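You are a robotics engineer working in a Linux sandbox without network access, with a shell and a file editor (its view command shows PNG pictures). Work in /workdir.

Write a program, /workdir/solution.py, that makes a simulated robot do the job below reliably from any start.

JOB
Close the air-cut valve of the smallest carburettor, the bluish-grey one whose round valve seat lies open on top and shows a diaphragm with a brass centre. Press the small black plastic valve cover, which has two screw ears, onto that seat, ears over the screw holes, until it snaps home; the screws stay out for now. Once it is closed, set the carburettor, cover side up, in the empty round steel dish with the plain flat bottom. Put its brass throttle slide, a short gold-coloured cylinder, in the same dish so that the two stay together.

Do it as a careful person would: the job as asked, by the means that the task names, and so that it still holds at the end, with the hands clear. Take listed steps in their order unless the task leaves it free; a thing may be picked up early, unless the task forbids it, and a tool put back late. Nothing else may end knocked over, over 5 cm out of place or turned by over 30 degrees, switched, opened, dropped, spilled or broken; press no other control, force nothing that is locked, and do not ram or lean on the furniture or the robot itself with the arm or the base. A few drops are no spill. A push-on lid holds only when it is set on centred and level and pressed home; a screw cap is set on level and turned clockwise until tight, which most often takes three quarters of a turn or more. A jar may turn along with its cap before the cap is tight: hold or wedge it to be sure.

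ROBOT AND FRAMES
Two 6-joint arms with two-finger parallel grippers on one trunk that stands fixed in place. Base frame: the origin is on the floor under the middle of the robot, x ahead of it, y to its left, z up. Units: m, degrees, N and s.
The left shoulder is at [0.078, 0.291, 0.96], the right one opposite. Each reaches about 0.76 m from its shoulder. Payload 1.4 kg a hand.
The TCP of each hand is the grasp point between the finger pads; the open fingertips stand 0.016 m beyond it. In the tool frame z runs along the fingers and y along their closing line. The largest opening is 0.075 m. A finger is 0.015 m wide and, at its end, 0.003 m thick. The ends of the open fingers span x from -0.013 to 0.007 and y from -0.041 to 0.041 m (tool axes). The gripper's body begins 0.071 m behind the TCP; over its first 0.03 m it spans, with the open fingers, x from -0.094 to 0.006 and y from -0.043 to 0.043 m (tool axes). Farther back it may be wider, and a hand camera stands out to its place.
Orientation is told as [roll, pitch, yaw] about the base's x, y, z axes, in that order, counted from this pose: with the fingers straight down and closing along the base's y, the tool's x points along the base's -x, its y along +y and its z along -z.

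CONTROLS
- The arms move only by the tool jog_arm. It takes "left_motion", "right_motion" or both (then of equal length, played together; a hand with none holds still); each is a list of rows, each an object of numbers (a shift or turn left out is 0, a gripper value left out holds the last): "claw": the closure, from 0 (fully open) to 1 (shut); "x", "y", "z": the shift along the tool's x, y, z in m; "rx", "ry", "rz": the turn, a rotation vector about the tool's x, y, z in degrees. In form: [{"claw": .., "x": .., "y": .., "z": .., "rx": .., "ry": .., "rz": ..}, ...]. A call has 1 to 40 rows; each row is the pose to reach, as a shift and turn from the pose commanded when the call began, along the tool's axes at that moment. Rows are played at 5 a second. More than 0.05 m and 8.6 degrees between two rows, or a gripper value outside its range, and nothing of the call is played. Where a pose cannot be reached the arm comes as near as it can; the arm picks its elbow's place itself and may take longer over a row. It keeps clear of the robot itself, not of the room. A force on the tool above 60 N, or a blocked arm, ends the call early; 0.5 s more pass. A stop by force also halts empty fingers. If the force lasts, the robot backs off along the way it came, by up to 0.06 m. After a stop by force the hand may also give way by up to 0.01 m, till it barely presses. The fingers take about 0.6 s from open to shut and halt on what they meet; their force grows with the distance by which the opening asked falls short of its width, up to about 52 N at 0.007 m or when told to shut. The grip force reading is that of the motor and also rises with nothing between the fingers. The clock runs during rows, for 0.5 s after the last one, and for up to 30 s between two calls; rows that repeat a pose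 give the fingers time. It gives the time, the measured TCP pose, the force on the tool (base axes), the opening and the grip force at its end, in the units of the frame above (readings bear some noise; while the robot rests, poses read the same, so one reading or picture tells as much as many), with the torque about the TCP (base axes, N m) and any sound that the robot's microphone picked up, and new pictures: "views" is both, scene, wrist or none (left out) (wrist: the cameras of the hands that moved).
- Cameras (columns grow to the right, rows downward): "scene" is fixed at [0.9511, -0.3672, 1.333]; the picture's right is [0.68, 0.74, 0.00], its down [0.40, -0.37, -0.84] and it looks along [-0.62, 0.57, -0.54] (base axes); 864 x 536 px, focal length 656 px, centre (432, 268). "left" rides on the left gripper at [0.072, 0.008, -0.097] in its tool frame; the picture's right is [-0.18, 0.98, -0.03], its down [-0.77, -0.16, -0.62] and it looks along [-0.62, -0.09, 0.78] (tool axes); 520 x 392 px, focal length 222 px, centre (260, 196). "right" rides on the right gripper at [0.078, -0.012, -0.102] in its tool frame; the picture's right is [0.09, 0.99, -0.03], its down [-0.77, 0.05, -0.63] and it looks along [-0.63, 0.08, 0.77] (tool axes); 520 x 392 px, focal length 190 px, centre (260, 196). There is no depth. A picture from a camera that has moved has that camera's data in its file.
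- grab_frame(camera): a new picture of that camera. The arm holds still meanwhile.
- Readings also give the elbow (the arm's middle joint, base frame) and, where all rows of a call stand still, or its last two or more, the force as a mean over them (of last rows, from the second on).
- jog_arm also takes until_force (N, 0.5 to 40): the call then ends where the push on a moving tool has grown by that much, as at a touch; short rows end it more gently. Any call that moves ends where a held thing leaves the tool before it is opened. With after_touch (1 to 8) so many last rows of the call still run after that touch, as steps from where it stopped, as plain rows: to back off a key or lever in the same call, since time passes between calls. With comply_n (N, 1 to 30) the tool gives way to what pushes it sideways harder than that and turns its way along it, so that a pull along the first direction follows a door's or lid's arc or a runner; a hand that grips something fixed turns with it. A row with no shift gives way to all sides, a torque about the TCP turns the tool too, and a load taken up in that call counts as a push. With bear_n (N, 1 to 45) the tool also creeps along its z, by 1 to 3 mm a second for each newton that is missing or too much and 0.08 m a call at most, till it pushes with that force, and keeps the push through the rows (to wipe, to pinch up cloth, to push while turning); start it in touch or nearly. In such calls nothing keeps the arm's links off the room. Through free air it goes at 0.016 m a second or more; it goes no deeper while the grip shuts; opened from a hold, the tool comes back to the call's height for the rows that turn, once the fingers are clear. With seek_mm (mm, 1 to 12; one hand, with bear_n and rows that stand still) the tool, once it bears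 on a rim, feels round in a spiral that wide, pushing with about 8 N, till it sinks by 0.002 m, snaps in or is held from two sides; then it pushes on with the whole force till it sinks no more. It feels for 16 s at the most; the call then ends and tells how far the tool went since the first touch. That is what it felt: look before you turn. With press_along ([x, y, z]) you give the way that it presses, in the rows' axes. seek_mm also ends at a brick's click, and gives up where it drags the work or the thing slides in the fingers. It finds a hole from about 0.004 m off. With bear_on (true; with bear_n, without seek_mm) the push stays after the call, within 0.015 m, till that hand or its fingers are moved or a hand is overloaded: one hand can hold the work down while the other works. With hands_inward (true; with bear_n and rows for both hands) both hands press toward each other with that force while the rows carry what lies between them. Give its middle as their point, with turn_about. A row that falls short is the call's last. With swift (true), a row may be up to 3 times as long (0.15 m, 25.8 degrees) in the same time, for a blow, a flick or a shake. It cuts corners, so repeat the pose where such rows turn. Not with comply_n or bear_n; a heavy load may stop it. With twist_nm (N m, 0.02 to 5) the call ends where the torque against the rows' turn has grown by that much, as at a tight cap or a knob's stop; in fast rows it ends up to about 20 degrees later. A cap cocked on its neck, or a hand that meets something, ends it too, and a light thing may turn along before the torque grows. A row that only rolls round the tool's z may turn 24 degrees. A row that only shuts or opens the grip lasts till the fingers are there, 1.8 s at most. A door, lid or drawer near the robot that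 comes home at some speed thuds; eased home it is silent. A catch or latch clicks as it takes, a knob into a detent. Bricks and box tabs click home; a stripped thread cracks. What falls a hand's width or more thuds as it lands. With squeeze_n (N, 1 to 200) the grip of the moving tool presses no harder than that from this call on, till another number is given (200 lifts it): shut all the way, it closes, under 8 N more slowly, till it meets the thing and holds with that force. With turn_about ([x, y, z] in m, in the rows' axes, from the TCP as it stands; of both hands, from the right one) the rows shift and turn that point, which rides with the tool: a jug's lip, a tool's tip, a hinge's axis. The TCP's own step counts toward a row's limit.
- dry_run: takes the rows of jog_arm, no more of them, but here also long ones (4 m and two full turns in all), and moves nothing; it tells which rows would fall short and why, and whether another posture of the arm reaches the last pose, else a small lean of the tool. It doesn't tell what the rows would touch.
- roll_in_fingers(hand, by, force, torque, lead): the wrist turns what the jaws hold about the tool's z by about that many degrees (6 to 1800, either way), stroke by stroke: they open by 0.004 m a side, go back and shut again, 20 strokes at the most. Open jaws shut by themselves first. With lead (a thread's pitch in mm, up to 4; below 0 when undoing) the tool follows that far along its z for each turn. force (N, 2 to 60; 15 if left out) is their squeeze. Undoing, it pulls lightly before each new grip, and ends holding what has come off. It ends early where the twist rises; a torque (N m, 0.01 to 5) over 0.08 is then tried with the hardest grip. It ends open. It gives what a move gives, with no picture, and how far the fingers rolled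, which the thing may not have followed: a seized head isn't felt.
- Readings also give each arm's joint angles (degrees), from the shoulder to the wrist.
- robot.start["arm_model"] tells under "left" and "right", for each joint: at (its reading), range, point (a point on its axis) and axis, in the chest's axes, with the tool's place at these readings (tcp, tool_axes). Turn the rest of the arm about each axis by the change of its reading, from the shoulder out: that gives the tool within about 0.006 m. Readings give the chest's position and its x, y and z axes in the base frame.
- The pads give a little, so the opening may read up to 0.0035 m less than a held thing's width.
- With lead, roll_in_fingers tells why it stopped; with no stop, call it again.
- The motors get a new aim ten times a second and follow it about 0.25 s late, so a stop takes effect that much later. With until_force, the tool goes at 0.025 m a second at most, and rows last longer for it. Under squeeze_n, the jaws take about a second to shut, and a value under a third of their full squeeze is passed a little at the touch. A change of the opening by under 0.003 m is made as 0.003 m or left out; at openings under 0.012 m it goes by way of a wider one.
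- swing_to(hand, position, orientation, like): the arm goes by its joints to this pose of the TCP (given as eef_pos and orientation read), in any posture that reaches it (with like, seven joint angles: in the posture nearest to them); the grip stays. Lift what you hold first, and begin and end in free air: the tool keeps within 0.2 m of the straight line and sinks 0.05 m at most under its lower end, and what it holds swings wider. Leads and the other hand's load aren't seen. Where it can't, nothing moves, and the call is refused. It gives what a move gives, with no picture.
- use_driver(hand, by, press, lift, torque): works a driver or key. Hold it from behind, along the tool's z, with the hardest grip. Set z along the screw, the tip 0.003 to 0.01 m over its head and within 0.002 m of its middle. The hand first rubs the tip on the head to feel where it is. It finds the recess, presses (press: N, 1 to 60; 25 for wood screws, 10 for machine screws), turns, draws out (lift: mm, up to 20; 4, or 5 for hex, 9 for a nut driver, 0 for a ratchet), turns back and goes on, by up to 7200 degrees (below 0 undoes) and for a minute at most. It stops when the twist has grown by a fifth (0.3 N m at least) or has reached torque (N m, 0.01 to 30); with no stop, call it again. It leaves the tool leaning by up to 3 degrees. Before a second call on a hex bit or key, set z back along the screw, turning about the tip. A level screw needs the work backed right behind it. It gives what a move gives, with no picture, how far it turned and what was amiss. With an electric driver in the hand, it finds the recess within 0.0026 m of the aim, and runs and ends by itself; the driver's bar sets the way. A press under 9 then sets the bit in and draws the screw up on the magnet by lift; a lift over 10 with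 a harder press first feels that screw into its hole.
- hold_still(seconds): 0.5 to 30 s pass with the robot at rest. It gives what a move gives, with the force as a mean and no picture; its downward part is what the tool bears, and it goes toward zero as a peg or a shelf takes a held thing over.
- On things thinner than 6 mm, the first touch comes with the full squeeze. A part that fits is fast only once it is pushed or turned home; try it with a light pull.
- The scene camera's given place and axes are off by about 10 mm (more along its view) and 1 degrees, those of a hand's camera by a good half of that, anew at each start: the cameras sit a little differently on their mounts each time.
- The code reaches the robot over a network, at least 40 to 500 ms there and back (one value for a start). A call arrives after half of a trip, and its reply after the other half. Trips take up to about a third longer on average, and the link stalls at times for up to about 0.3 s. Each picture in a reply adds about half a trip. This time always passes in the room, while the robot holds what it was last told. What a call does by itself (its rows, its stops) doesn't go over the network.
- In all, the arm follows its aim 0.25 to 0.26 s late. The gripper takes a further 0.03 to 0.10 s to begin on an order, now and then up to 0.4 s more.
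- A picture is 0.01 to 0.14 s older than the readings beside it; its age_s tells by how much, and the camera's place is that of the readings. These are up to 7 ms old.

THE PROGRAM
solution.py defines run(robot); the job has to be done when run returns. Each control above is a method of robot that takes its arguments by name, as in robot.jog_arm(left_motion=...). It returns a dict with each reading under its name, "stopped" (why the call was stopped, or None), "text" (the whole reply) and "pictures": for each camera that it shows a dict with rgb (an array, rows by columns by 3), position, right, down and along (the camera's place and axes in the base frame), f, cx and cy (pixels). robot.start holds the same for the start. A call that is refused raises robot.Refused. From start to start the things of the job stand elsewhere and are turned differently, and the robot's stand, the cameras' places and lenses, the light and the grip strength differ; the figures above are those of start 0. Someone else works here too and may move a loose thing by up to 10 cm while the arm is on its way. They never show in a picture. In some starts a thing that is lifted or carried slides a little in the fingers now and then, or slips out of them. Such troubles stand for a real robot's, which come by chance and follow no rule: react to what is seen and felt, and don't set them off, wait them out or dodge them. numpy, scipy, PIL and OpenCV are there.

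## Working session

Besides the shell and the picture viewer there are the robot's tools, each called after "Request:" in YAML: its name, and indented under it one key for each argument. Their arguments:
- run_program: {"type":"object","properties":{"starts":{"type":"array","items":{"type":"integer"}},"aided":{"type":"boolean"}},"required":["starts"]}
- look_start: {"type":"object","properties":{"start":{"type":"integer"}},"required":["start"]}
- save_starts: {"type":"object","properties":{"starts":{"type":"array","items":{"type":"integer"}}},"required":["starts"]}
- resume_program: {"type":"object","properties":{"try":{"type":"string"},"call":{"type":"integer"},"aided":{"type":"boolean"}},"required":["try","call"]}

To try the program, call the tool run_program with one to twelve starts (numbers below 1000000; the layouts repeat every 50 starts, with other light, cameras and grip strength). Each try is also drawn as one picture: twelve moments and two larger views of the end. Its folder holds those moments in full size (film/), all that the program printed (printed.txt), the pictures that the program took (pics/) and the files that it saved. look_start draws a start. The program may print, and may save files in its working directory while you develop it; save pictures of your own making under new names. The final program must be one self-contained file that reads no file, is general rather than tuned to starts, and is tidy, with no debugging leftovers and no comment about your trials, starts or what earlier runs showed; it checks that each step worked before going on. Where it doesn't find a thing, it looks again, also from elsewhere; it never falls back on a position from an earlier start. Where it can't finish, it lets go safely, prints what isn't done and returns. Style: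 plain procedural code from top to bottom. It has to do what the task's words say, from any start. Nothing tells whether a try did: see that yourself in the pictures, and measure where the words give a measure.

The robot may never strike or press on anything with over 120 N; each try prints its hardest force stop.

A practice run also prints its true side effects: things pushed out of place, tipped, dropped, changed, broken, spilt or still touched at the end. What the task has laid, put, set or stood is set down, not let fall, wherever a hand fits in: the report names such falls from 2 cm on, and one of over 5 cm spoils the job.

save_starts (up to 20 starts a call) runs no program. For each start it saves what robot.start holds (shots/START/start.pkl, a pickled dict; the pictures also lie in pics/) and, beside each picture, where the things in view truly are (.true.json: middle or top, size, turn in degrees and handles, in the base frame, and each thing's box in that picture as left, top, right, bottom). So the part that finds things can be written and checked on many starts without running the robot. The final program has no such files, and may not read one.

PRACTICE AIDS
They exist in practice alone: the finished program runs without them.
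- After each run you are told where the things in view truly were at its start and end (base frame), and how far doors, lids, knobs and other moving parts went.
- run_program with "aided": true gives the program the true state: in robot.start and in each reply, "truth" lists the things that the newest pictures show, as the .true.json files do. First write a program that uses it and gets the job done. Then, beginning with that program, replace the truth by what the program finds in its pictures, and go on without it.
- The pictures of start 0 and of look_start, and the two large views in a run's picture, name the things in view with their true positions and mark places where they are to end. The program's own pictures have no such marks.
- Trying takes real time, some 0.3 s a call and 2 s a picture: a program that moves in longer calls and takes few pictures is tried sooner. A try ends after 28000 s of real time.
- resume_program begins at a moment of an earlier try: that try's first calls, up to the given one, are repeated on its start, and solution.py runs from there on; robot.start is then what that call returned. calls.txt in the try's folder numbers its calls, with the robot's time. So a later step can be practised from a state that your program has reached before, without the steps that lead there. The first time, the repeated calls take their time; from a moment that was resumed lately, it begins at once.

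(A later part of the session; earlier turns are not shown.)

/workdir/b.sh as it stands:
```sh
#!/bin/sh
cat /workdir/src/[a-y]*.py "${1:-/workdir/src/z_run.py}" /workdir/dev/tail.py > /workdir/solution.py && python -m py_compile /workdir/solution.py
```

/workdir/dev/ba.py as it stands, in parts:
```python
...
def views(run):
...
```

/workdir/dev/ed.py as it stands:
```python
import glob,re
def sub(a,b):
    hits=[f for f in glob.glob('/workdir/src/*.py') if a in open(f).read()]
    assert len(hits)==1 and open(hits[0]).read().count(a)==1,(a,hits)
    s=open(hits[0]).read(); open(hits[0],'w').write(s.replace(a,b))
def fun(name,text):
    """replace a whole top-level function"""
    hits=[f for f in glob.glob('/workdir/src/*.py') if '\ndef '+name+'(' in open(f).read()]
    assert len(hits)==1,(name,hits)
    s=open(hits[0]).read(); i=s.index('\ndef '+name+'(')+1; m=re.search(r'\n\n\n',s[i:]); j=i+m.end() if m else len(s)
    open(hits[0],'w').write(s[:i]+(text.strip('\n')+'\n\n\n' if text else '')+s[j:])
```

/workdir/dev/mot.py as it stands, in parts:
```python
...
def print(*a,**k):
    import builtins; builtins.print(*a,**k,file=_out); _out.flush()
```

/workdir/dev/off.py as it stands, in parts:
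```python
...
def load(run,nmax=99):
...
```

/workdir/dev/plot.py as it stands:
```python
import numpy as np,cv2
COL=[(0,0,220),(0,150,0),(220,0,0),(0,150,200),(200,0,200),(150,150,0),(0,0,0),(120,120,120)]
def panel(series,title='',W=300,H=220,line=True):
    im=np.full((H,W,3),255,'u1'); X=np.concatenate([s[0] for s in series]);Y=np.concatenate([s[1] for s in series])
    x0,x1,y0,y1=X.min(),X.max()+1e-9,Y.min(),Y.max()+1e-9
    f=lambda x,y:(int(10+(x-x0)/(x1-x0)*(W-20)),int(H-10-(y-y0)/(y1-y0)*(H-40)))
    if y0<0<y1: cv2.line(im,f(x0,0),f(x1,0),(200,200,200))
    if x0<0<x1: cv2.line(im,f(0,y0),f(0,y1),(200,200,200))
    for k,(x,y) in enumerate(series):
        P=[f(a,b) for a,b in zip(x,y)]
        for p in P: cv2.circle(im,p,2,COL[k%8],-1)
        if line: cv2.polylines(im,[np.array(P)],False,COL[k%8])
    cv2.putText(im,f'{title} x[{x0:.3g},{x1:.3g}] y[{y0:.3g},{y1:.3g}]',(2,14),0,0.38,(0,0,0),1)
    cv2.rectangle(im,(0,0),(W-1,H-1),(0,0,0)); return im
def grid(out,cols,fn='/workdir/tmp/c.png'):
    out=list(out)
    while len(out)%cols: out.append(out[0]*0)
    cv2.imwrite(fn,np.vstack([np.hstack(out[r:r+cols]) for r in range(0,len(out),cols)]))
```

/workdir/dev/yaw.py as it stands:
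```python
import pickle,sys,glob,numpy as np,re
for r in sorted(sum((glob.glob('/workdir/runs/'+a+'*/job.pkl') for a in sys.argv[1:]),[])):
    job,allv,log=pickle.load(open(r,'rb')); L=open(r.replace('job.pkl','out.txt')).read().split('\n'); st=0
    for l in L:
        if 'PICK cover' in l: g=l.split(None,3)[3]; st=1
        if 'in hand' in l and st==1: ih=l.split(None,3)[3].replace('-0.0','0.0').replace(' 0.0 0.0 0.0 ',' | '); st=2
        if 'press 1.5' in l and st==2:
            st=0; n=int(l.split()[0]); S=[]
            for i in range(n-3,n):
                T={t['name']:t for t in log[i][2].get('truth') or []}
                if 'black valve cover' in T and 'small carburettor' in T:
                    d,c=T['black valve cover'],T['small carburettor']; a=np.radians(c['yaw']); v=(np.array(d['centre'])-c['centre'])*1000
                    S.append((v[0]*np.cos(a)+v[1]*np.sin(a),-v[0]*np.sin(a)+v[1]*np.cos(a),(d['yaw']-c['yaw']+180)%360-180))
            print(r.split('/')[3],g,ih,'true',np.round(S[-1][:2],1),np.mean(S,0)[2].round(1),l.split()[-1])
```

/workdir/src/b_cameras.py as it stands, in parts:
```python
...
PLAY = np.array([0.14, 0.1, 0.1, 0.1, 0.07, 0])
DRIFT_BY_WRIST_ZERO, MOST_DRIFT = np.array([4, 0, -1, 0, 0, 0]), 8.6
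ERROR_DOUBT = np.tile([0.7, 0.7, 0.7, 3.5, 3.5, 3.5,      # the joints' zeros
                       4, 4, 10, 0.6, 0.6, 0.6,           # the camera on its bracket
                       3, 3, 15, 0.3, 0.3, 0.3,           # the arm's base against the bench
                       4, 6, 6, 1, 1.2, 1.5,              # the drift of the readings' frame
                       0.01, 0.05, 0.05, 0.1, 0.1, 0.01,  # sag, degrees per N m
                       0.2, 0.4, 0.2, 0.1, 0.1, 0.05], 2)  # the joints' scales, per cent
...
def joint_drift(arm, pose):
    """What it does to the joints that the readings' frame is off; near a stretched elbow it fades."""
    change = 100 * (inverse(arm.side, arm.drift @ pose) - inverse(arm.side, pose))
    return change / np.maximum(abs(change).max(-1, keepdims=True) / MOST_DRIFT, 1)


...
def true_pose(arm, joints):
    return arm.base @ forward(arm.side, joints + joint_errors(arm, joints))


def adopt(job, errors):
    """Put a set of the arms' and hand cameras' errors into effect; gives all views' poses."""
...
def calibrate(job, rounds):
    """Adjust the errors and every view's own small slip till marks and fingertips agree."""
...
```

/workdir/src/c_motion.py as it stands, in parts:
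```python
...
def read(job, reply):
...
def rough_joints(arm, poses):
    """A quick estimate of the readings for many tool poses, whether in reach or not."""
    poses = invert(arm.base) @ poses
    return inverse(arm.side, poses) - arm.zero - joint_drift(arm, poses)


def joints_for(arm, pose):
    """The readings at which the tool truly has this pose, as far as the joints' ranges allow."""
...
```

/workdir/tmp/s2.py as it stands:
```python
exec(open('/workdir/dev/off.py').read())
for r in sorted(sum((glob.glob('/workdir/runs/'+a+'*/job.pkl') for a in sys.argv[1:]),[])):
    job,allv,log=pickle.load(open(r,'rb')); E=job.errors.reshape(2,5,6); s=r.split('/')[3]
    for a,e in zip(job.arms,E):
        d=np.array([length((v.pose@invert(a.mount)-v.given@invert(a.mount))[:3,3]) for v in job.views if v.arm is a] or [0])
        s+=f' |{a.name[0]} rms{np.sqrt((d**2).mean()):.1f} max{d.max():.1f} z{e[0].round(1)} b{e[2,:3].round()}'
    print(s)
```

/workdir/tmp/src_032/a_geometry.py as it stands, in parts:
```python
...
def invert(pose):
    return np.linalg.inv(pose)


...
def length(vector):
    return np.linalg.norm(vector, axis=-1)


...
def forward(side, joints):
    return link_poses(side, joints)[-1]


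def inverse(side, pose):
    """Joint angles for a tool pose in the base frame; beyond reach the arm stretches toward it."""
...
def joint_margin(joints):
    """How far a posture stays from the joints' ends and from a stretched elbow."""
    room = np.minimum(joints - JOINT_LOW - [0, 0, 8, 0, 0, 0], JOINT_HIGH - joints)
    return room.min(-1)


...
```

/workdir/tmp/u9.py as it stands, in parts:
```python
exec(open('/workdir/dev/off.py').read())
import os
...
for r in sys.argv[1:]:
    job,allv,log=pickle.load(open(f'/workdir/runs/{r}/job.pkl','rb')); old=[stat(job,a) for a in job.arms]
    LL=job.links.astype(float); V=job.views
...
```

```bash
cd /workdir && cat > tmp/u10.py <<'E'
exec(open('/workdir/dev/off.py').read())
r=sys.argv[1]
job,allv,log=pickle.load(open(f'/workdir/runs/{r}/job.pkl','rb'))
LL=job.links.astype(float); V=job.views
job.errors=np.zeros(72); job.views[0].doubt=np.repeat([14,.8],3)
for v in job.views: v.slip=np.zeros(6)
job.views=V[:21]; job.links=[tuple(l) for l in LL if l[0]<21]
_s=np.linalg.solve
def sol(A,b):
    x=_s(A,b); print((job.errors-x[:72]).reshape(2,6,6)[1,[0,2,3]].round(1).tolist()); return x
np.linalg.solve=sol
calibrate(job,12); calibrate(job,4)
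for i,v in enumerate(job.views):
    if v.arm is job.arms[1]: print(v.joints.round(),v.slip.round(1),(LL[LL[:,0]<21][:,:2]==i).sum())
print(V[0].slip, len(V), [v.arm.name[0] for v in V if v.arm])
E
python tmp/u10.py 023_start13
```

```text
[[0.3, -2.2, 2.6, -7.3, -0.0, 2.8], [3.4, 0.7, -0.5, -0.0, -0.0, 0.0], [6.9, -2.7, 2.0, 0.1, -0.6, 1.2]]
[[-0.2, -0.7, 1.4, -7.8, -0.2, 2.4], [-0.3, -0.5, 2.2, -0.1, -0.1, -0.0], [9.0, 0.0, 10.4, -0.3, -0.3, 0.4]]
[[-0.2, -0.6, 1.1, -7.7, -0.2, 2.3], [-0.3, -0.4, 3.1, -0.1, -0.2, -0.0], [9.3, -0.7, 9.6, -0.3, -0.1, 0.5]]
[[-0.1, -0.5, 1.0, -7.5, -0.2, 2.3], [-0.3, -0.4, 1.8, -0.1, -0.2, -0.0], [9.2, -0.3, 10.4, -0.2, -0.2, 0.5]]
[[-0.0, -0.3, 0.7, -7.3, -0.2, 2.4], [-0.4, -0.4, 0.3, -0.1, -0.2, -0.0], [9.2, -0.3, 11.2, -0.1, -0.2, 0.5]]
[[0.0, -0.1, 0.5, -7.1, -0.2, 2.4], [-0.5, -0.4, -1.0, -0.0, -0.2, 0.0], [9.1, -0.4, 11.8, -0.1, -0.3, 0.4]]
[[0.1, 0.1, 0.4, -7.0, -0.2, 2.4], [-0.5, -0.4, -1.4, -0.0, -0.2, 0.0], [8.8, -0.4, 12.0, -0.0, -0.3, 0.4]]
[[0.1, 0.1, 0.3, -6.9, -0.2, 2.4], [-0.5, -0.4, -1.7, -0.0, -0.2, 0.0], [8.7, -0.4, 12.1, -0.0, -0.3, 0.4]]
[[0.1, 0.1, 0.3, -6.9, -0.2, 2.4], [-0.5, -0.4, -1.7, -0.0, -0.2, 0.0], [8.6, -0.3, 12.1, -0.0, -0.3, 0.4]]
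[[0.1, 0.2, 0.3, -6.9, -0.2, 2.4], [-0.5, -0.4, -1.7, -0.0, -0.2, 0.0], [8.6, -0.2, 12.2, -0.0, -0.3, 0.4]]
[[0.1, 0.2, 0.2, -6.9, -0.2, 2.4], [-0.5, -0.3, -1.6, -0.0, -0.2, 0.0], [8.5, -0.1, 12.2, -0.0, -0.3, 0.4]]
[[0.1, 0.2, 0.2, -6.9, -0.2, 2.4], [-0.5, -0.3, -1.5, -0.0, -0.2, 0.0], [8.5, -0.1, 12.3, -0.0, -0.3, 0.4]]
[[0.1, 0.1, 0.3, -6.9, -0.2, 2.4], [-0.5, -0.3, -1.6, -0.0, -0.2, 0.0], [8.6, -0.2, 12.2, -0.0, -0.3, 0.4]]
[[0.1, 0.2, 0.3, -6.9, -0.2, 2.4], [-0.5, -0.3, -1.7, -0.0, -0.2, 0.0], [8.6, -0.1, 12.3, -0.0, -0.3, 0.4]]
[[0.1, 0.2, 0.2, -6.9, -0.2, 2.4], [-0.5, -0.3, -1.6, -0.0, -0.2, 0.0], [8.5, -0.1, 12.2, -0.0, -0.3, 0.4]]
[[0.1, 0.2, 0.2, -6.9, -0.2, 2.4], [-0.5, -0.3, -1.5, -0.0, -0.2, 0.0], [8.5, -0.1, 12.3, -0.0, -0.3, 0.4]]
[34. 18. 87. 54. 26. 83.] [-0.4 -0.5 -0.5 -0.1  0.1  0.1] 270
[  -6.   17.   97.   41.  -56. -107.] [ 0.6  0.1 -0.2 -0.2  0.  -0. ] 194
[  43.   20.   88.   73.   15. -105.] [-0.5  0.5  0.4 -0.1 -0.   0. ] 173
[ 22. -34. 144.   2.  -3. -30.] [ 0.1  0.   0.1 -0.  -0.  -0.1] 239
[ 14.  40.  55.  74. -29.  -0.] [-0.7  1.9  1.3  0.1 -0.1  0.1] 535
[ -0.   2. 114.  25. -27.  79.] [-0.1  0.1  0.2 -0.  -0.  -0.1] 288
[ 15.  12.  96.  32.  -7. -24.] [ 0.3  0.1 -0.4 -0.1  0.1  0. ] 298
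[35. 41. 50. 74. 17. 21.] [-0.2  0.6  0.3  0.1 -0.  -0. ] 376
[ -4.  28.  83.  73. -27.  87.] [ 0.1  0.1  0.1 -0.1  0.1 -0. ] 139
[ 31.  32.  66.  78. -17. -67.] [ 1.2  0.  -0.6 -0.  -0.1  0. ] 351
[ 0.91  4.55 -7.24 -0.   -0.24 -0.16] 67 ['l', 'l', 'l', 'l', 'l', 'l', 'l', 'l', 'l', 'l', 'r', 'r', 'r', 'r', 'r', 'r', 'r', 'r', 'r', 'r', 'l', 'l', 'l', 'l', 'l', 'l', 'r', 'r', 'r', 'r', 'r', 'r', 'r', 'l', 'l', 'l', 'l', 'l', 'l', 'l', 'l', 'l', 'l', 'l', 'l', 'r', 'r', 'r', 'l', 'l', 'l', 'l', 'l', 'l', 'l', 'l', 'l', 'l', 'l', 'l', 'l', 'l', 'l', 'l', 'l', 'l']
```

```bash
cd /workdir && cat > tmp/u11.py <<'E'
exec(open('/workdir/dev/off.py').read())
r=sys.argv[1]
job,allv,log=pickle.load(open(f'/workdir/runs/{r}/job.pkl','rb'))
LL=job.links.astype(float); V=job.views
job.errors=np.zeros(72); job.views[0].doubt=np.repeat([14,.8],3)
for v in job.views: v.slip=np.zeros(6)
job.links=[tuple(l) for l in LL[::2]]; calibrate(job,12)
def show():
    print(job.errors.reshape(2,6,6).round(1).tolist(), 'prior cost',((job.errors/ERROR_DOUBT)**2).sum().round(),sum(((v.slip/v.doubt)**2).sum() for v in V[:21]).round())
    for i,v in enumerate(job.views):
        if v.arm is job.arms[1]: print(v.joints.round(),v.slip.round(1),joint_drift(v.arm,forward(-1,v.joints)).round(1))
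show()
job.views=V[:21]; job.links=[tuple(l) for l in LL if l[0]<21]
calibrate(job,8); show()
E
python tmp/u11.py 023_start13
```

```text
[[[-0.0, 0.7, -0.1, 1.9, -1.9, 0.4], [-3.5, -6.9, 1.1, 0.3, 0.3, 0.1], [1.1, -0.7, 11.6, 0.0, -0.1, -0.0], [-0.8, 0.8, -1.6, -0.1, -1.1, -0.1], [0.0, -0.0, 0.0, 0.0, 0.2, 0.0], [0.1, 0.4, 0.3, 0.0, -0.1, -0.0]], [[0.3, 0.1, -0.6, -5.9, -0.2, 2.3], [0.2, -0.6, -8.5, 0.6, 0.1, 0.8], [-0.6, 0.7, 11.2, 0.1, 0.1, 0.0], [-0.1, -4.2, -4.0, -0.1, -0.8, 0.0], [0.0, 0.0, 0.0, -0.0, 0.1, 0.0], [0.3, 0.5, 0.3, 0.0, -0.0, -0.0]]] prior cost 31.0 35.0
[34. 18. 87. 54. 26. 83.] [ 0.2  0.   0.1 -0.   0.   0. ] [ 1.8 -5.3  5.7 -0.2  0.7  1.9]
[  -6.   17.   97.   41.  -56. -107.] [ 0.5  0.2 -0.  -0.2 -0.  -0. ] [-1.1 -5.4  5.4  0.8 -0.2 -2. ]
[  43.   20.   88.   73.   15. -105.] [-0.3  0.4  0.3 -0.1 -0.   0. ] [ 2.6 -4.7  5.4 -0.5 -0.1  2.7]
[ 22. -34. 144.   2.  -3. -30.] [-0.3 -0.5 -0.5 -0.  -0.1 -0.1] [ 1.8 -8.6  2.5  5.4  1.7  0.8]
[ 14.  40.  55.  74. -29.  -0.] [-0.5  0.4 -0.3  0.1 -0.  -0. ] [ 0.3 -6.   8.6 -3.4  0.2  0.3]
[ -0.   2. 114.  25. -27.  79.] [-0.1  0.4 -0.1 -0.   0.  -0.2] [-0.8 -6.2  4.9  0.8 -0.3 -0.9]
[ 15.  12.  96.  32.  -7. -24.] [ 0.1 -0.  -0.2 -0.2  0.1  0.1] [ 0.5 -6.   6.  -0.8  0.4  0.3]
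[35. 41. 50. 74. 17. 21.] [ 0.1  0.3 -0.2  0.1  0.  -0. ] [ 1.4 -5.9  8.6 -2.8  0.5  1.4]
[ -4.  28.  83.  73. -27.  87.] [ 0.2  0.2  0.4 -0.2  0.1  0. ] [-0.9 -5.7  7.  -1.6  0.3 -1. ]
[ 31.  32.  66.  78. -17. -67.] [-0.1 -0.  -0.1 -0.1 -0.   0. ] [ 1.4 -6.3  8.3 -3.1  0.2  1.5]
[-56.  54.  33.  79. -21.  75.] [0. 0. 0. 0. 0. 0.] [-2.8 -3.9  5.8 -1.3 -0.6 -3. ]
[ 35.  58.  30.  66.  29. -81.] [-0.2  0.2  0.4 -0.  -0.1  0.1] [ 0.7 -5.   8.6 -3.6  0.4  0.6]
[-24. -11. 128.  37. -25. 102.] [0. 0. 0. 0. 0. 0.] [-3.8 -5.6  3.1  3.5 -1.1 -4. ]
[-25.  59.  22.  86. -22. 101.] [0. 0. 0. 0. 0. 0.] [-0.7 -4.9  8.6 -3.7 -0.1 -0.8]
[-41.  41.  56.  73.  23. -78.] [0. 0. 0. 0. 0. 0.] [-2.6 -5.1  7.1 -3.7 -0.3 -2.9]
[-32.  28.  81.  84. -19.  24.] [0. 0. 0. 0. 0. 0.] [-2.8 -4.4  5.3 -0.6  1.  -2.8]
[-11.  55.  33.  72.  16. -92.] [0. 0. 0. 0. 0. 0.] [-0.5 -5.1  8.6 -4.  -0.1 -0.5]
[ 23.  45.  54.  73.   0. -21.] [ 0.3  0.3 -0.2  0.  -0.1  0.1] [ 0.6 -5.7  8.6 -3.5  0.2  0.6]
[ 33.  44.  60.  69.  -0. -54.] [ 0.1  0.   0.1 -0.   0.  -0. ] [ 1.3 -5.7  8.6 -3.4  0.3  1.3]
[ 43.  36.  64.  72.  -0. -44.] [-0.4  0.7  0.2  0.1  0.  -0. ] [ 2.  -5.5  7.7 -2.7  0.3  2.1]
[[[-0.0, 0.5, -0.1, 1.7, -2.0, 0.2], [-3.4, -7.2, 1.2, 0.2, 0.2, 0.1], [0.5, -0.5, 10.1, 0.0, -0.1, -0.0], [1.1, 1.4, 0.2, -0.0, -1.1, -0.2], [0.0, 0.0, 0.0, 0.1, 0.0, 0.0], [0.1, -0.0, 0.0, -0.0, -0.0, -0.0]], [[0.0, 0.1, -0.6, -5.8, -0.2, 2.4], [0.1, -0.7, -8.2, 0.6, 0.2, 0.7], [-0.1, 0.4, 10.6, -0.0, 0.0, 0.0], [-0.8, -3.4, -4.2, 0.0, -0.7, 0.3], [0.0, 0.0, 0.0, 0.0, 0.0, 0.0], [0.2, 0.4, 0.1, 0.0, 0.0, -0.0]]] prior cost 21.0 36.0
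[34. 18. 87. 54. 26. 83.] [ 0.2  0.   0.3 -0.   0.1  0. ] [ 2.2 -5.2  5.7 -0.2  0.6  2. ]
[  -6.   17.   97.   41.  -56. -107.] [ 0.5  0.4 -0.  -0.1 -0.   0. ] [-0.8 -5.4  5.7  0.5 -0.3 -1.8]
[  43.   20.   88.   73.   15. -105.] [-0.4  0.4  0.3 -0.1 -0.   0. ] [ 2.9 -4.6  5.3 -0.5 -0.2  2.8]
[ 22. -34. 144.   2.  -3. -30.] [-0.2 -0.5 -0.3 -0.  -0.1 -0.1] [ 2.3 -8.6  2.6  5.3  1.8  1. ]
[ 14.  40.  55.  74. -29.  -0.] [-0.2 -0.  -0.2  0.1  0.   0. ] [ 0.5 -5.9  8.6 -3.4  0.1  0.3]
[ -0.   2. 114.  25. -27.  79.] [-0.2  0.3 -0.1 -0.   0.  -0.1] [-0.4 -6.1  5.1  0.7 -0.3 -0.7]
[ 15.  12.  96.  32.  -7. -24.] [ 0.1  0.4  0.  -0.1  0.1  0.1] [ 0.8 -6.   6.1 -0.9  0.4  0.4]
[35. 41. 50. 74. 17. 21.] [ 0.4  0.4 -0.1  0.1  0.  -0. ] [ 1.6 -5.8  8.6 -2.9  0.4  1.5]
[ -4.  28.  83.  73. -27.  87.] [ 0.3  0.2  0.3 -0.1  0.1  0. ] [-0.6 -5.7  7.2 -1.8  0.2 -0.9]
[ 31.  32.  66.  78. -17. -67.] [-0.3  0.3 -0.1 -0.  -0.1  0.1] [ 1.8 -6.2  8.4 -3.2  0.1  1.6]
```

```bash
cd /workdir && python - <<'E'
import sys; sys.path.insert(0,'dev')
from ed import *
sub("""                       3, 3, 15, 0.3, 0.3, 0.3,           # the arm's base against the bench
                       4, 6, 6, 1, 1.2, 1.5,              # the drift of the readings' frame
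""","""                       2, 2, 15, 0.2, 0.2, 0.2,           # the arm's base against the bench
                       3, 3, 2.5, 0.4, 1.2, 1.2,          # the drift of the readings' frame
""")
E
python tmp/u10.py 023_start13 | cut -c1-150 | head -26
```

```text
[[0.3, -2.2, 2.4, -7.1, -0.0, 2.8], [2.7, 0.2, 0.6, -0.0, -0.0, 0.0], [6.5, -1.1, 0.4, 0.0, -0.6, 1.0]]
[[-0.1, -0.7, 1.4, -7.7, -0.2, 2.4], [-0.2, -0.9, 9.4, -0.1, -0.1, -0.0], [7.1, 0.9, 2.8, -0.3, -0.4, 0.2]]
[[-0.1, -0.6, 1.2, -7.6, -0.2, 2.3], [-0.0, -0.6, 9.5, -0.1, -0.0, -0.0], [6.5, 0.3, 2.8, -0.2, -0.4, 0.3]]
[[-0.1, -0.6, 0.8, -7.1, -0.2, 2.4], [0.2, -0.9, 10.5, -0.1, -0.1, -0.0], [2.7, 1.5, 0.2, -0.2, -0.3, 0.3]]
[[-0.1, -0.3, 0.6, -6.9, -0.2, 2.4], [0.2, -1.0, 10.6, -0.1, -0.1, -0.0], [2.0, 1.8, -0.6, -0.1, -0.4, 0.2]]
[[-0.0, -0.2, 0.3, -6.7, -0.2, 2.4], [0.1, -1.0, 10.1, -0.0, -0.1, -0.0], [1.7, 1.5, -0.7, -0.1, -0.5, 0.2]]
[[-0.0, -0.0, 0.2, -6.6, -0.2, 2.4], [0.1, -1.0, 9.7, -0.0, -0.1, -0.0], [1.5, 1.2, -0.6, -0.1, -0.5, 0.2]]
[[0.0, 0.0, 0.1, -6.6, -0.2, 2.4], [0.1, -1.0, 9.5, -0.0, -0.1, 0.0], [1.3, 1.1, -0.6, -0.0, -0.5, 0.2]]
[[0.0, 0.0, 0.1, -6.6, -0.2, 2.4], [0.1, -1.0, 9.5, -0.0, -0.1, 0.0], [1.3, 1.1, -0.5, -0.0, -0.5, 0.2]]
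[[0.0, 0.1, 0.1, -6.6, -0.2, 2.4], [0.1, -1.0, 9.5, -0.0, -0.1, 0.0], [1.2, 1.1, -0.4, -0.0, -0.5, 0.2]]
[[-0.0, 0.1, 0.1, -6.6, -0.2, 2.4], [0.1, -1.0, 9.6, -0.0, -0.1, -0.0], [1.2, 1.2, -0.4, -0.1, -0.5, 0.2]]
[[-0.0, 0.1, 0.1, -6.6, -0.2, 2.4], [0.1, -0.9, 9.7, -0.0, -0.1, -0.0], [1.2, 1.1, -0.3, -0.1, -0.5, 0.2]]
[[-0.0, 0.0, 0.1, -6.6, -0.2, 2.4], [0.1, -1.0, 9.5, -0.0, -0.1, -0.0], [1.2, 1.1, -0.4, -0.0, -0.5, 0.2]]
[[-0.0, 0.1, 0.1, -6.6, -0.2, 2.4], [0.1, -1.0, 9.6, -0.0, -0.1, -0.0], [1.2, 1.1, -0.4, -0.0, -0.5, 0.2]]
[[-0.0, 0.1, 0.1, -6.6, -0.2, 2.4], [0.1, -0.9, 9.6, -0.0, -0.1, -0.0], [1.2, 1.2, -0.4, -0.1, -0.5, 0.2]]
[[-0.0, 0.1, 0.1, -6.6, -0.2, 2.4], [0.1, -0.9, 9.7, -0.0, -0.1, -0.0], [1.2, 1.2, -0.3, -0.1, -0.5, 0.2]]
[34. 18. 87. 54. 26. 83.] [-0.3 -0.3 -0.2 -0.1  0.1  0.1] 270
[  -6.   17.   97.   41.  -56. -107.] [ 0.5  0.1 -0.3 -0.2 -0.   0. ] 194
[  43.   20.   88.   73.   15. -105.] [-0.6  0.5  0.4 -0.1 -0.1 -0. ] 173
[ 22. -34. 144.   2.  -3. -30.] [ 0.  -0.3 -0.2 -0.  -0.1 -0.1] 239
[ 14.  40.  55.  74. -29.  -0.] [ 0.2  0.5 -0.2  0.1  0.   0.1] 535
[ -0.   2. 114.  25. -27.  79.] [-0.2  0.4  0.  -0.   0.  -0.1] 288
[ 15.  12.  96.  32.  -7. -24.] [ 0.1  0.3 -0.2 -0.1  0.1  0. ] 298
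[35. 41. 50. 74. 17. 21.] [ 0.   1.1  1.2  0.1  0.  -0. ] 376
[ -4.  28.  83.  73. -27.  87.] [ 0.3  0.3  0.3 -0.2  0.1  0. ] 139
[ 31.  32.  66.  78. -17. -67.] [ 0.6  0.1 -0.4 -0.  -0.1  0. ] 351
```

```bash
cd /workdir && cat >> tmp/u10.py <<'E'
print(job.errors.reshape(2,6,6).round(1).tolist(), 'prior cost',((job.errors/ERROR_DOUBT)**2).sum().round(),sum(((v.slip/v.doubt)**2).sum() for v in V[:21]).round())
for v in job.views:
    if v.arm is job.arms[1]: print(joint_drift(v.arm,forward(-1,v.joints)).round(1),v.doubt[0])
E
python tmp/u10.py 023_start13 | tail -11
```

```text
[[[-0.1, 0.5, -0.1, 1.8, -2.0, 0.2], [-3.4, -7.2, 1.3, 0.2, 0.2, 0.1], [0.1, 0.8, 9.9, 0.0, -0.0, -0.0], [0.5, 2.5, 0.1, -0.0, -1.1, -0.2], [0.0, 0.0, 0.0, 0.1, 0.0, 0.0], [0.1, -0.0, 0.0, -0.0, -0.0, -0.0]], [[-0.0, 0.1, 0.1, -6.6, -0.2, 2.4], [-0.0, -0.7, -7.8, 0.6, 0.2, 0.6], [0.1, -0.9, 9.7, -0.0, -0.1, -0.0], [1.2, 1.2, -0.3, -0.1, -0.5, 0.2], [0.0, 0.0, 0.0, -0.0, 0.0, 0.0], [0.2, 0.5, 0.3, 0.0, 0.0, -0.0]]] prior cost 23.0 52.0
[ 2.8 -4.8  4.3  1.3  0.7  2.8] 0.5
[-0.1 -6.2  5.9  0.2 -0.1 -0.5] 0.5
[ 3.5 -4.2  3.9  0.8 -0.4  3.4] 0.5
[ 3.6 -8.6  1.7  6.4  2.9  1.8] 0.5
[ 1.  -6.3  8.6 -3.2  0.1  1. ] 0.5
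[ 0.4 -6.7  4.8  1.3  0.2  0.2] 0.5
[ 1.5 -6.1  5.4  0.1  0.8  1.1] 0.5
[ 2.3 -5.9  7.8 -1.7  0.4  2.2] 0.5
[ 0.1 -6.3  7.2 -1.4  0.  -0.1] 0.5
[ 2.3 -5.9  7.1 -2.2 -0.1  2.3] 0.5
```

```bash
cd /workdir && python - <<'E'
import sys; sys.path.insert(0,'dev')
from ed import *
sub("np.array([4, 0, -1, 0, 0, 0])","np.array([4, 0, -0.5, 0, 0, 0])")
E
python tmp/u10.py 023_start13 | tail -11 | head -1; ls runs | grep -E "02[2-7]" | tr '\n' ' '; for r in "023_start13 032_start87 026_start39 027_start9 026_start6 026_start26" "032_start16 027_start27 032_start19 026_start29 027_start37"; do OMP_NUM_THREADS=1 python tmp/u9.py $r & done; wait
```

```text
[[[-0.1, 0.5, -0.1, 1.8, -2.0, 0.2], [-3.4, -7.2, 1.3, 0.2, 0.2, 0.1], [0.1, 0.7, 9.1, 0.0, -0.0, -0.0], [0.5, 2.3, -0.0, -0.0, -1.1, -0.2], [0.0, 0.0, 0.0, 0.1, 0.0, 0.0], [0.1, -0.0, 0.0, -0.0, -0.0, -0.0]], [[0.0, 0.1, 0.1, -6.6, -0.2, 2.4], [-0.0, -0.7, -7.8, 0.6, 0.2, 0.6], [0.1, -0.8, 10.8, -0.0, -0.0, 0.0], [1.6, 0.8, 1.7, -0.0, -0.6, 0.2], [0.0, 0.0, 0.0, -0.0, 0.0, 0.0], [0.2, 0.5, 0.3, 0.0, -0.0, -0.0]]] prior cost 23.0 53.0
022_start0 022_start17 022_start18 022_start25 022_start29 022_start3 022_start36 022_start7 023_start12 023_start13 023_start18 023_start29 023_start3 023_start30 023_start5 023_start8 024_start12 024_start14 024_start34 024_start37 024_start6 025_start18 026_start22 026_start26 026_start29 026_start34 026_start37 026_start39 026_start6 026_start9 027_start2 027_start22 027_start27 027_start28 027_start37 027_start9 16 l 1.29/3.9 -> 0.81/2.4 pred 1.28/2.7 z [ 0.4  0.6 -0.2 -3.2 -1.6  4.6] b [-1.2  1.5  7.5 -0.1 -0.1  0. ] d [ 1.5 -2.  -1.2 -0.2 -1.2 -0.7]
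16 r 1.71/7.7 -> 0.71/1.4 pred 1.65/2.8 z [-0.7  0.5 -0.4 -4.1 -2.3 -3.6] b [ 1.3  1.4  9.2  0.2 -0.  -0.1] d [-0.1  2.1 -1.8 -0.  -1.   0.1]
27 l 1.25/5.3 -> 0.71/2.0 pred 1.52/3.7 z [-1.  -0.   0.6  1.6  0.8  3.4] b [ 0.2 -0.8  9.9 -0.1 -0.2 -0.1] d [ 5.4 -0.4  0.3 -0.  -0.6  1.5]
27 r 1.15/5.2 -> 0.49/1.1 pred 0.96/1.9 z [-0.1  0.1 -0.1 -3.8  1.8 -0.8] b [ 0.8  0.2  9.7  0.  -0.  -0. ] d [ 2.   3.4  1.4 -0.1 -0.6  0.8]
19 l 0.89/3.2 -> 0.64/1.4 pred 1.42/5.4 z [-1.4  0.6 -0.8 -3.  -2.   0.3] b [ 2.4  0.2  7.7 -0.1 -0.1 -0.1] d [-0.5 -2.6 -1.6 -0.1 -0.9  0.7]
19 r 0.84/2.0 -> 0.79/1.8 pred 1.38/2.5 z [ 0.   0.3  0.1 -1.3  1.8 -1.7] b [ 0.5  0.6  7.2  0.  -0.   0. ] d [ 1.9  2.5  0.4  0.  -0.8  0. ]
29 l 0.65/1.5 -> 0.64/1.6 pred 1.01/2.2 z [ 0.2  0.5 -0.1  0.3  2.5  1.2] b [ 0.4  1.   0.1  0.  -0.   0. ] d [ 0.6  2.3  0.1  0.1 -0.8  0.5]
29 r 0.49/1.0 -> 0.46/1.0 pred 0.84/1.5 z [-0.1  0.8  0.4 -1.6 -1.7 -0.9] b [-0.2 -1.1  0.6  0.  -0.1 -0. ] d [ 3.6 -0.4  1.  -0.  -1.6 -0.4]
37 l 0.64/1.9 -> 0.58/1.6 pred 1.32/2.8 z [ 0.2  0.9  0.6  0.3  1.5 -0.6] b [ 0.   0.9 -1.5  0.  -0.1  0. ] d [ 0.4  2.   0.1  0.1 -1.9  0.6]
37 r 2.03/4.7 -> 0.45/0.8 pred 0.56/1.0 z [-1.7  0.2  0.3  6.5 -1.3 -0.2] b [ 0.2 -1.3  0.6  0.  -0.2 -0.1] d [ 3.8 -3.5 -1.7 -0.3 -0.7  2.1]
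13 l 0.48/0.9 -> 0.49/0.9 pred 0.83/1.8 z [-0.1  0.6 -0.1  1.9 -1.9  0.4] b [ 0.5  0.7  9.   0.  -0.1 -0. ] d [-0.1  1.8 -0.5 -0.1 -1.2 -0.2]
13 r 1.43/4.4 -> 0.57/1.1 pred 2.44/4.8 z [ 0.3  0.1 -0.6 -5.7 -0.2  2.3] b [-1.5  2.7 10.3 -0.1  0.1  0. ] d [-0.8 -2.8 -1.4  0.1 -0.8 -0.1]
87 l 0.69/2.0 -> 0.63/1.9 pred 1.10/2.9 z [ 0.2  1.   0.5  0.3  1.6 -0.5] b [-1.3  1.6 -1.7 -0.  -0.1  0. ] d [ 0.5  2.1  0.2  0.1 -1.9  0.6]
87 r 2.34/7.0 -> 0.54/1.2 pred 0.97/1.7 z [-1.5  0.2  0.3  6.3 -1.3 -0. ] b [-0.2 -0.9  1.1  0.1 -0.  -0.1] d [ 4.2 -3.3 -0.5 -0.3 -0.9  1.9]
39 l 2.39/5.6 -> 0.72/1.5 pred 1.19/2.0 z [ 0.9  0.5 -0.1  4.5 -1.  -2.6] b [-0.8  0.4 -3.   0.  -0.1  0.1] d [ 2.4  1.4 -2.6  0.1 -1.1 -1.2]
39 r 0.53/1.1 -> 0.53/1.1 pred 1.30/3.0 z [-0.2  0.3 -0.1  1.2 -2.  -1.1] b [ 0.1 -0.5 -3.7 -0.  -0.  -0. ] d [-0.5 -1.5 -0.4 -0.1 -0.7 -0.5]
9 l 0.56/1.2 -> 0.56/1.2 pred 1.14/2.0 z [ 0.1  0.7  0.1  0.7  0.7 -1.9] b [-0.6  0.7 -4.4  0.  -0.   0. ] d [ 1.3  1.5  0.4  0.1 -1.1  0.3]
9 r 1.61/4.6 -> 0.68/1.5 pred 1.74/2.8 z [ 0.2  0.1  0.2 -5.   0.7 -2.6] b [-0.3 -0.4 -4.2 -0.1 -0.   0. ] d [ 3.   3.5  0.9 -0.1 -0.9  0.1]
6 l 0.65/1.4 -> 0.62/1.3 pred 0.98/1.8 z [ 0.   0.4  0.1  2.7  0.3 -0.2] b [ 0.8  0.2 10.3 -0.  -0.   0. ] d [ 0.7  0.4 -0.8 -0.  -1.1  0.1]
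6 r 0.77/1.8 -> 0.56/1.1 pred 0.87/1.3 z [ 0.8  0.2 -0.1 -4.9  0.1 -5.8] b [-0.9 -0.6 13.5 -0.  -0.1  0.1] d [ 2.9  3.5  0.4 -0.4 -0.2 -0.5]
26 l 0.62/1.3 -> 0.61/1.1 pred 0.89/1.4 z [-0.   0.4 -0.3  2.4 -0.2  1.3] b [-0.4  0.6  3.2 -0.  -0.  -0. ] d [-0.5  0.6 -0.2  0.  -0.9 -0. ]
26 r 0.46/0.9 -> 0.44/0.8 pred 0.82/1.1 z [-0.3  0.1 -0.1  0.1 -3.4 -3. ] b [ 0.4 -0.1  5.9 -0.1 -0.  -0. ] d [ 0.6  0.2  0.1 -0.3 -0.7 -0.7]
```

```bash
cd /workdir && cat > tmp/u12.py <<'E'
exec(open('/workdir/dev/off.py').read())
for r in ('032_start87','023_start13','032_start4','026_start39'):
    job,allv,log=pickle.load(open(f'/workdir/runs/{r}/job.pkl','rb')); adopt(job,pickle.load(open(f'tmp/err_{r}.pkl','rb')))
    for a in job.arms:
        a.trim=np.eye(4)
        q=np.random.default_rng(0).uniform([-60,20,14,0,-40,-100],[60,60,70,80,40,100],(2000,6)); P=true_pose(a,q); t=time.time(); q2=joints_for(a,P); t=time.time()-t
        e=length((true_pose(a,q2)-P)[:,:3,3]); r2=rough_joints(a,P); ok=(joint_margin(r2)>3)&(inverse(a.side,invert(a.base)@P)[:,2]>10)
        print(r,a.name,'err',np.percentile(e[ok],[50,99,100]).round(2),'rough',np.percentile(abs(r2-q).max(1)[ok],[50,99,100]).round(1),q[ok][e[ok].argmax()].round(),ok.mean(),(joint_margin(r2)>3).mean(),round(t,2))
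t=time.time(); joints_for(a,P[:15]); print(time.time()-t)
E
python tmp/u12.py
```

```text
032_start87 left err [0. 0. 0.] rough [0.5 0.7 1.1] [-54.  46.  15.   4. -38.  15.] 0.99 0.99 0.11
032_start87 right err [0.01 0.04 0.11] rough [0.8 2.4 3.9] [-56.  24.  22.  22. -36. -51.] 0.9265 0.9265 0.1
023_start13 left err [0. 0. 0.] rough [0.5 2.7 3.3] [-54.  43.  59.  59.  37. -54.] 0.972 0.9725 0.09
023_start13 right err [0.   0.02 0.07] rough [1.2 2.6 3.9] [-50.  27.  19.  28.  21. -58.] 0.9855 0.9855 0.09
032_start4 left err [0.   0.   0.01] rough [0.5 0.9 1.3] [-25.  60.  15.  27.  22. -35.] 0.992 0.992 0.09
032_start4 right err [0. 0. 0.] rough [0.5 2.8 3.3] [ 46.  57.  34.  69. -14. -34.] 0.9765 0.9765 0.09
026_start39 left err [0.   0.02 0.03] rough [1.  2.9 3.7] [ 53.  47.  22.  39.  27. -72.] 0.9295 0.9295 0.09
026_start39 right err [0. 0. 0.] rough [0.4 1.9 2.9] [60. 57. 32. 25. 12. 73.] 0.9955 0.996 0.09
0.0034317970275878906
```

```bash
cd /workdir && sed -i 's/reshape(2,5,6)/reshape(2,-1,6)/' tmp/s2.py && ./b.sh
```

```text
(no output)
```

Request:
run_program:
  starts: [21,23,24,31,32,137]
  aided: true

```text
start 21: the program ran to its end; ended at 652 s after 207 calls; force stops 0; side effects: none; picture: runs/033_start21/film.png
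truly, at the start (base frame, m): small carburettor middle [0.406, 0.014, 0.804], turned -140.0 degrees; steel parts dish middle [0.467, 0.177, 0.802], turned -75.0 degrees; brass throttle slide middle [0.321, 0.212, 0.789], turned -90.0 degrees; valve diaphragm middle [0.373, 0.027, 0.825]; black valve cover middle [0.367, -0.137, 0.785], turned -115.0 degrees; wire brush middle [0.514, 0.398, 0.801], turned -68.0 degrees; small float bowl middle [0.68, 0.375, 0.793], turned -1.0 degrees
truly, at the end (base frame, m): small carburettor middle [0.451, 0.182, 0.818], turned 162.0 degrees; steel parts dish middle [0.467, 0.177, 0.802], turned -75.0 degrees; brass throttle slide middle [0.505, 0.155, 0.803], turned -121.0 degrees; black valve cover middle [0.445, 0.217, 0.846], turned 163.0 degrees; valve diaphragm middle [0.445, 0.217, 0.839]; wire brush middle [0.514, 0.398, 0.801], turned -68.0 degrees; long paper towel middle [0.578, -0.488, 0.783], its own corners [[0.491, -0.404, 0.781], [0.47, -0.502, 0.781], [0.669, -0.529, 0.783], [0.607, -0.427, 0.784]], 100% lying open; creased paper towel middle [0.58, -0.552, 0.783], its own corners [[0.525, -0.491, 0.782], [0.54, -0.604, 0.782], [0.656, -0.609, 0.781], [0.653, -0.528, 0.782]], 100% lying open
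truly, parts that move: spray bottle trigger turns from 0 (shut) to 20 (open) degrees: -0 at the start, -0 to -0 on the way, -0 at the end
Done

start 23: the program ran to its end; ended at 662 s after 207 calls; force stops 0; side effects: none; picture: runs/033_start23/film.png
truly, at the start (base frame, m): small carburettor middle [0.375, -0.125, 0.794], turned -103.0 degrees; steel parts dish middle [0.614, 0.108, 0.791], turned -25.0 degrees; brass throttle slide middle [0.361, -0.003, 0.779], turned 170.0 degrees; valve diaphragm middle [0.34, -0.133, 0.815]; black valve cover middle [0.339, -0.24, 0.775], turned -119.0 degrees; paper offcut middle [0.64, -0.347, 0.793], its own corners [[0.654, -0.288, 0.786], [0.598, -0.372, 0.771], [0.623, -0.383, 0.789], [0.688, -0.343, 0.826]], 100% lying open
truly, at the end (base frame, m): small carburettor middle [0.625, 0.114, 0.808], turned 19.0 degrees; steel parts dish middle [0.614, 0.108, 0.791], turned -26.0 degrees; brass throttle slide middle [0.57, 0.093, 0.793], turned -70.0 degrees; long paper towel middle [0.264, -0.638, 0.772], its own corners [[0.255, -0.517, 0.771], [0.174, -0.575, 0.771], [0.304, -0.729, 0.773], [0.326, -0.612, 0.773]], 100% lying open; flat paper towel middle [0.334, -0.638, 0.771], its own corners [[0.353, -0.516, 0.771], [0.199, -0.621, 0.771], [0.324, -0.741, 0.779], [0.461, -0.668, 0.771]], 100% lying open; crumpled tissue middle [0.357, -0.665, 0.779]; creased paper towel middle [0.222, -0.686, 0.772], its own corners [[0.222, -0.604, 0.771], [0.157, -0.698, 0.771], [0.241, -0.78, 0.771], [0.292, -0.717, 0.771]], 100% lying open; carburettor top plate middle [0.272, -0.744, 0.776], turned -154.0 degrees; rusty nut middle [0.296, -0.776, 0.774], turned -117.0 degrees; throttle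 spring middle [0.373, -0.767, 0.775], turned 161.0 degrees; emery strip middle [0.341, -0.776, 0.771], its own corners [[0.326, -0.76, 0.773], [0.306, -0.772, 0.773], [0.366, -0.794, 0.771], [0.375, -0.779, 0.771]], 100% lying open
truly, parts that move: choke lever turns from 0 (shut) to 50 (open) degrees: 0 at the start, 0 to 0 on the way, 0 at the end; idle screw turns from 0 (shut) to 720 (open) degrees: 0 at the start, 0 to 0 on the way, 0 at the end
Done

start 24: the program ran to its end; ended at 769 s after 235 calls; force stops 0; side effects: none; picture: runs/033_start24/film.png
truly, at the start (base frame, m): small carburettor middle [0.366, 0.03, 0.812], turned -57.0 degrees; steel parts dish middle [0.426, 0.19, 0.809], turned 147.0 degrees; brass throttle slide middle [0.301, 0.125, 0.797], turned 140.0 degrees; valve diaphragm middle [0.348, -0.001, 0.833]; black valve cover middle [0.401, -0.125, 0.793], turned -98.0 degrees; wire brush middle [0.504, 0.522, 0.808], turned -112.0 degrees
truly, at the end (base frame, m): small carburettor middle [0.441, 0.193, 0.826], turned 1.0 degrees; steel parts dish middle [0.426, 0.19, 0.809], turned 147.0 degrees; brass throttle slide middle [0.384, 0.199, 0.811], turned -104.0 degrees; wire brush middle [0.504, 0.522, 0.808], turned -112.0 degrees; black valve cover middle [0.458, 0.162, 0.853], turned 0.0 degrees; valve diaphragm middle [0.459, 0.162, 0.847]; long paper towel middle [0.624, -0.439, 0.79], its own corners [[0.53, -0.363, 0.789], [0.517, -0.462, 0.789], [0.718, -0.473, 0.791], [0.648, -0.377, 0.791]], 100% lying open
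truly, parts that move: parts scale tare button slides from 0 (shut) to 2 (open) mm: -0 at the start, -0 to -0 on the way, -0 at the end
Setback: a pose was out of reach
Done

start 31: the program ran to its end; ended at 703 s after 227 calls; force stops 0; side effects: none; picture: runs/033_start31/film.png
truly, at the start (base frame, m): small carburettor middle [0.434, -0.028, 0.813], turned 33.0 degrees; steel parts dish middle [0.342, 0.198, 0.811], turned 3.0 degrees; brass throttle slide middle [0.343, -0.055, 0.798], turned -70.0 degrees; black valve cover middle [0.395, -0.201, 0.794], turned -100.0 degrees; valve diaphragm middle [0.465, -0.046, 0.834]; wire brush middle [0.507, 0.386, 0.81], turned -80.0 degrees; paper offcut middle [0.669, -0.052, 0.808], its own corners [[0.633, -0.003, 0.801], [0.656, -0.101, 0.79], [0.683, -0.09, 0.805], [0.702, -0.011, 0.832]], 100% lying open
truly, at the end (base frame, m): small carburettor middle [0.353, 0.21, 0.827], turned 42.0 degrees; steel parts dish middle [0.342, 0.198, 0.811], turned 3.0 degrees; brass throttle slide middle [0.331, 0.164, 0.812], turned 159.0 degrees; black valve cover middle [0.385, 0.198, 0.854], turned 40.0 degrees; valve diaphragm middle [0.386, 0.197, 0.848]; wire brush middle [0.507, 0.386, 0.81], turned -80.0 degrees; long paper towel middle [0.623, -0.514, 0.791], its own corners [[0.53, -0.436, 0.79], [0.515, -0.535, 0.79], [0.716, -0.549, 0.792], [0.648, -0.452, 0.792]], 100% lying open; small cleaning brush middle [0.62, 0.469, 0.798], turned -109.0 degrees
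Done

start 32: the program ran to its end; ended at 716 s after 253 calls; force stops 0; side effects: none; picture: runs/033_start32/film.png
truly, at the start (base frame, m): small carburettor middle [0.489, 0.067, 0.801], turned -38.0 degrees; steel parts dish middle [0.489, 0.278, 0.799], turned -101.0 degrees; brass throttle slide middle [0.291, 0.085, 0.786], turned -120.0 degrees; valve diaphragm middle [0.482, 0.032, 0.822]; black valve cover middle [0.464, -0.034, 0.782], turned -90.0 degrees; wire brush middle [0.51, 0.521, 0.798], turned -36.0 degrees
truly, at the end (base frame, m): small carburettor middle [0.504, 0.28, 0.815], turned 0.0 degrees; steel parts dish middle [0.489, 0.278, 0.799], turned -101.0 degrees; brass throttle slide middle [0.444, 0.291, 0.801], turned 75.0 degrees; wire brush middle [0.51, 0.521, 0.798], turned -36.0 degrees; black valve cover middle [0.52, 0.249, 0.843], turned -2.0 degrees
truly, parts that move: parts scale tare button slides from 0 (shut) to 2 (open) mm: -0 at the start, -0 to -0 on the way, -0 at the end
Done

start 137: the program ran to its end; ended at 799 s after 284 calls; force stops 0; side effects: none; picture: runs/033_start137/film.png
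truly, at the start (base frame, m): small carburettor middle [0.713, 0.096, 0.806], turned -9.0 degrees; steel parts dish middle [0.534, 0.335, 0.803], turned 26.0 degrees; brass throttle slide middle [0.502, 0.163, 0.791], turned 2.0 degrees; black valve cover middle [0.649, -0.051, 0.787], turned -84.0 degrees
truly, at the end (base frame, m): small carburettor middle [0.547, 0.347, 0.82], turned 21.0 degrees; steel parts dish middle [0.534, 0.335, 0.803], turned 26.0 degrees; brass throttle slide middle [0.5, 0.299, 0.805], turned -40.0 degrees; black valve cover middle [0.573, 0.324, 0.847], turned 22.0 degrees; valve diaphragm middle [0.573, 0.324, 0.841]
Done
```

```bash
cd /workdir; python tmp/s2.py 033 | cut -c1-170; grep -v "  press" runs/033_start24/out.txt | cut -c1-250; grep -E "PICK|held|in hand|TROUBLE|DRAG" runs/033_start137/out.txt | cut -c1-150; python dev/yaw.py 033
```

```text
033_start137 |l rms0.7 max2.0 z[ 0.2  1.   0.7  0.2  1.5 -0.4] b[-1.  2. -1.] |r rms0.5 max1.2 z[-1.6  0.3  0.4  6.3 -1.2 -0.1] b[ 0. -1.  2.]
033_start21 |l rms0.6 max1.0 z[-0.2  0.5 -0.2  2.1 -1.3  2. ] b[ 1. -0. -1.] |r rms0.5 max1.0 z[ 1.   0.1 -0.1 -4.7 -2.6 -3. ] b[-1.  1.  2.]
033_start23 |l rms0.7 max1.3 z[-1.1  0.2  0.3  2.6 -0.2  1. ] b[-1. -1. 12.] |r rms0.6 max1.0 z[-0.1  0.3 -0.3  0.6 -0.6 -5.1] b[ 0.  1. 11.]
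033_start24 |l rms0.5 max1.2 z[-0.   0.9 -0.3  2.2 -0.3 -2.3] b[ 1.  1. -7.] |r rms0.5 max0.9 z[-0.1  0.4 -0.2 -2.3 -1.6  1.1] b[ 1. -1. -6.]
033_start31 |l rms0.7 max1.0 z[ 0.   0.5  0.2  1.   1.7 -1.1] b[ 0.  1. -9.] |r rms0.5 max1.1 z[-0.  -0.   0.3  0.5  0.1  3.1] b[-1. -1. -7.]
033_start32 |l rms0.6 max1.1 z[-0.   0.4 -0.2  2.2 -0.3  2.5] b[1. 1. 2.] |r rms0.7 max1.6 z[-0.1  0.2 -0.  -0.4 -1.7  1.4] b[ 0. -0.  2.]
26    >> jog_arm None ["left hand out of reach, approached as far as the arm can: row 12 (row 12: the arm would meet the robot's body; short by 0.002 m and 6.0 degrees)"]
26 !! TROUBLE advance a pose was out of reach
79 overview
110 inspect dish 0.66 (426 192 0) moved 0.6
114 inspect ettor 0.77 (365 32 -56) moved 0.1
118 inspect cover 0.90 (397 -122 -97) moved 1.7
122 inspect slide 0.72 (300 127 140) moved 1.4
122 PICK cover right w24 h116 l0
126  confirm cover 0.87 (-0.8 -0.6 -0.0) 0.89 (-0.0 -0.2 0.1) D 0.45/0 0.72/0 jump (0.6 0.3 -0.2) n71
133  held (-0.1 0.1 -0.2 0.1 0.1 0.1) w23.8 bend70
138  in hand 0.65 (-0.4 -0.3 0.0 0.0 0.0 -0.0) w23.8
141  confirm ettor 0.67 (0.0 -0.3 -0.2) 0.69 (0.0 0.2 0.3) D 0.24/76 0.72/0 jump (0.6 -0.4 0.1) n420
149    >> jog_arm None ['heard: snap']
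151  let_go w23.8 
160 inspect dish 0.71 (425 192 0) moved 1.1
165 inspect ettor* 0.76 (365 32 -56) moved 0.5
165 PICK ettor left w34 h0 l37
169  confirm ettor 0.61 (0.1 0.1 -0.3) 0.71 (-0.2 -0.0 0.6) D 0.48/0 0.75/0 jump (-0.1 0.6 -0.1) n418
177  held (-1.1 -0.1 -0.8 -0.1 0.1 -0.1) w33.6 bend123
182  confirm dish 0.57 (0.3 0.1 0.0) 0.63 (0.8 -0.4 0.0) D 0.57/0 0.63/0 jump (-0.5 -0.6 -0.2) n389
182  set_down (439.3 194.4 0.0) z14 from z59 load3.5 w33.6
189  let_go w34.0 (1.7 0.6 0.1 0.0 -0.3 0.6)
196 inspect dish 0.72 (425 192 0) moved 0.1
200 inspect ettor* 0.78 (440 195 0) moved 1.8
200 PICK slide left w16 h180 l12
204  confirm slide 0.63 (2.3 -2.7 -4.2) 0.59 (-2.3 -0.1 2.6) D 0.57/0 0.73/0 jump (0.9 -0.6 0.6) n420
209  held (-0.5 0.1 -0.1 0.2 -0.1 -0.2) w15.8 bend113
214  confirm dish 0.66 (0.9 -0.3 0.0) 0.68 (0.7 -0.5 0.0) D 0.66/0 0.68/0 jump (-0.4 -0.1 0.4) n420
214  set_down (382.6 203.4 -104.3) z16 from z63 load0.0 w15.8
217  let_go w15.8 (-1.8 -0.2 -2.0 -0.2 0.3 0.5)
224 inspect dish 0.70 (426 192 0) moved 0.9
228 inspect ettor* 0.73 (440 195 0) moved 0.2
232 inspect slide 1.07 (383 201 -103) moved 1.7
235 cpu 134 sim 769 MB 565
99 PICK ettor left w34 h0 l52
110  held (-0.2 -0.1 0.0 -0.2 -0.3 -0.0) w33.8 bend52
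130 PICK cover right w25 h116 l46
142  held (0.5 -0.8 -1.5 -0.2 -0.2 -0.3) w24.2 bend55
163 PICK cover right w24 h-64 l0
178  held (0.1 -0.4 0.1 -0.1 0.0 -0.2) w24.4 bend67
183  in hand 0.70 (-0.5 0.2 -0.0 0.0 0.0 -0.0) w24.4
211 PICK ettor left w34 h0 l37
223  held (-0.6 -0.1 -0.2 -0.0 -0.2 -0.0) w33.8 bend71
247 PICK slide left w16 h0 l24
258  held (-0.2 0.0 0.5 0.1 0.1 0.1) w15.9 bend79
033_start137 right w24 h-64 l0 0.70 (-0.5 0.2 | 0.0) w24.4 true [ 16.2 -30.1] 2.0 True
033_start21 right w24 h116 l10 0.65 (-0.3 0.5 | 0.0) w24.5 true [ 16.2 -30.5] 0.0 True
033_start23 right w24 h116 l0 0.65 (-0.2 -0.4 | 0.0) w24.6 true [ 16.6 -32.1] -1.0 True
033_start24 right w24 h116 l0 0.65 (-0.4 -0.3 | 0.0) w23.8 true [ 16.2 -32. ] 0.0 True
033_start31 right w24 h104 l0 0.69 (-0.5 -0.2 | 0.0) w24.8 true [ 15.9 -30.6] -2.0 True
033_start32 right w24 h116 l10 0.63 (0.0 -1.3 | 0.0) w24.5 true [ 15.7 -30.4] 0.0 True
```

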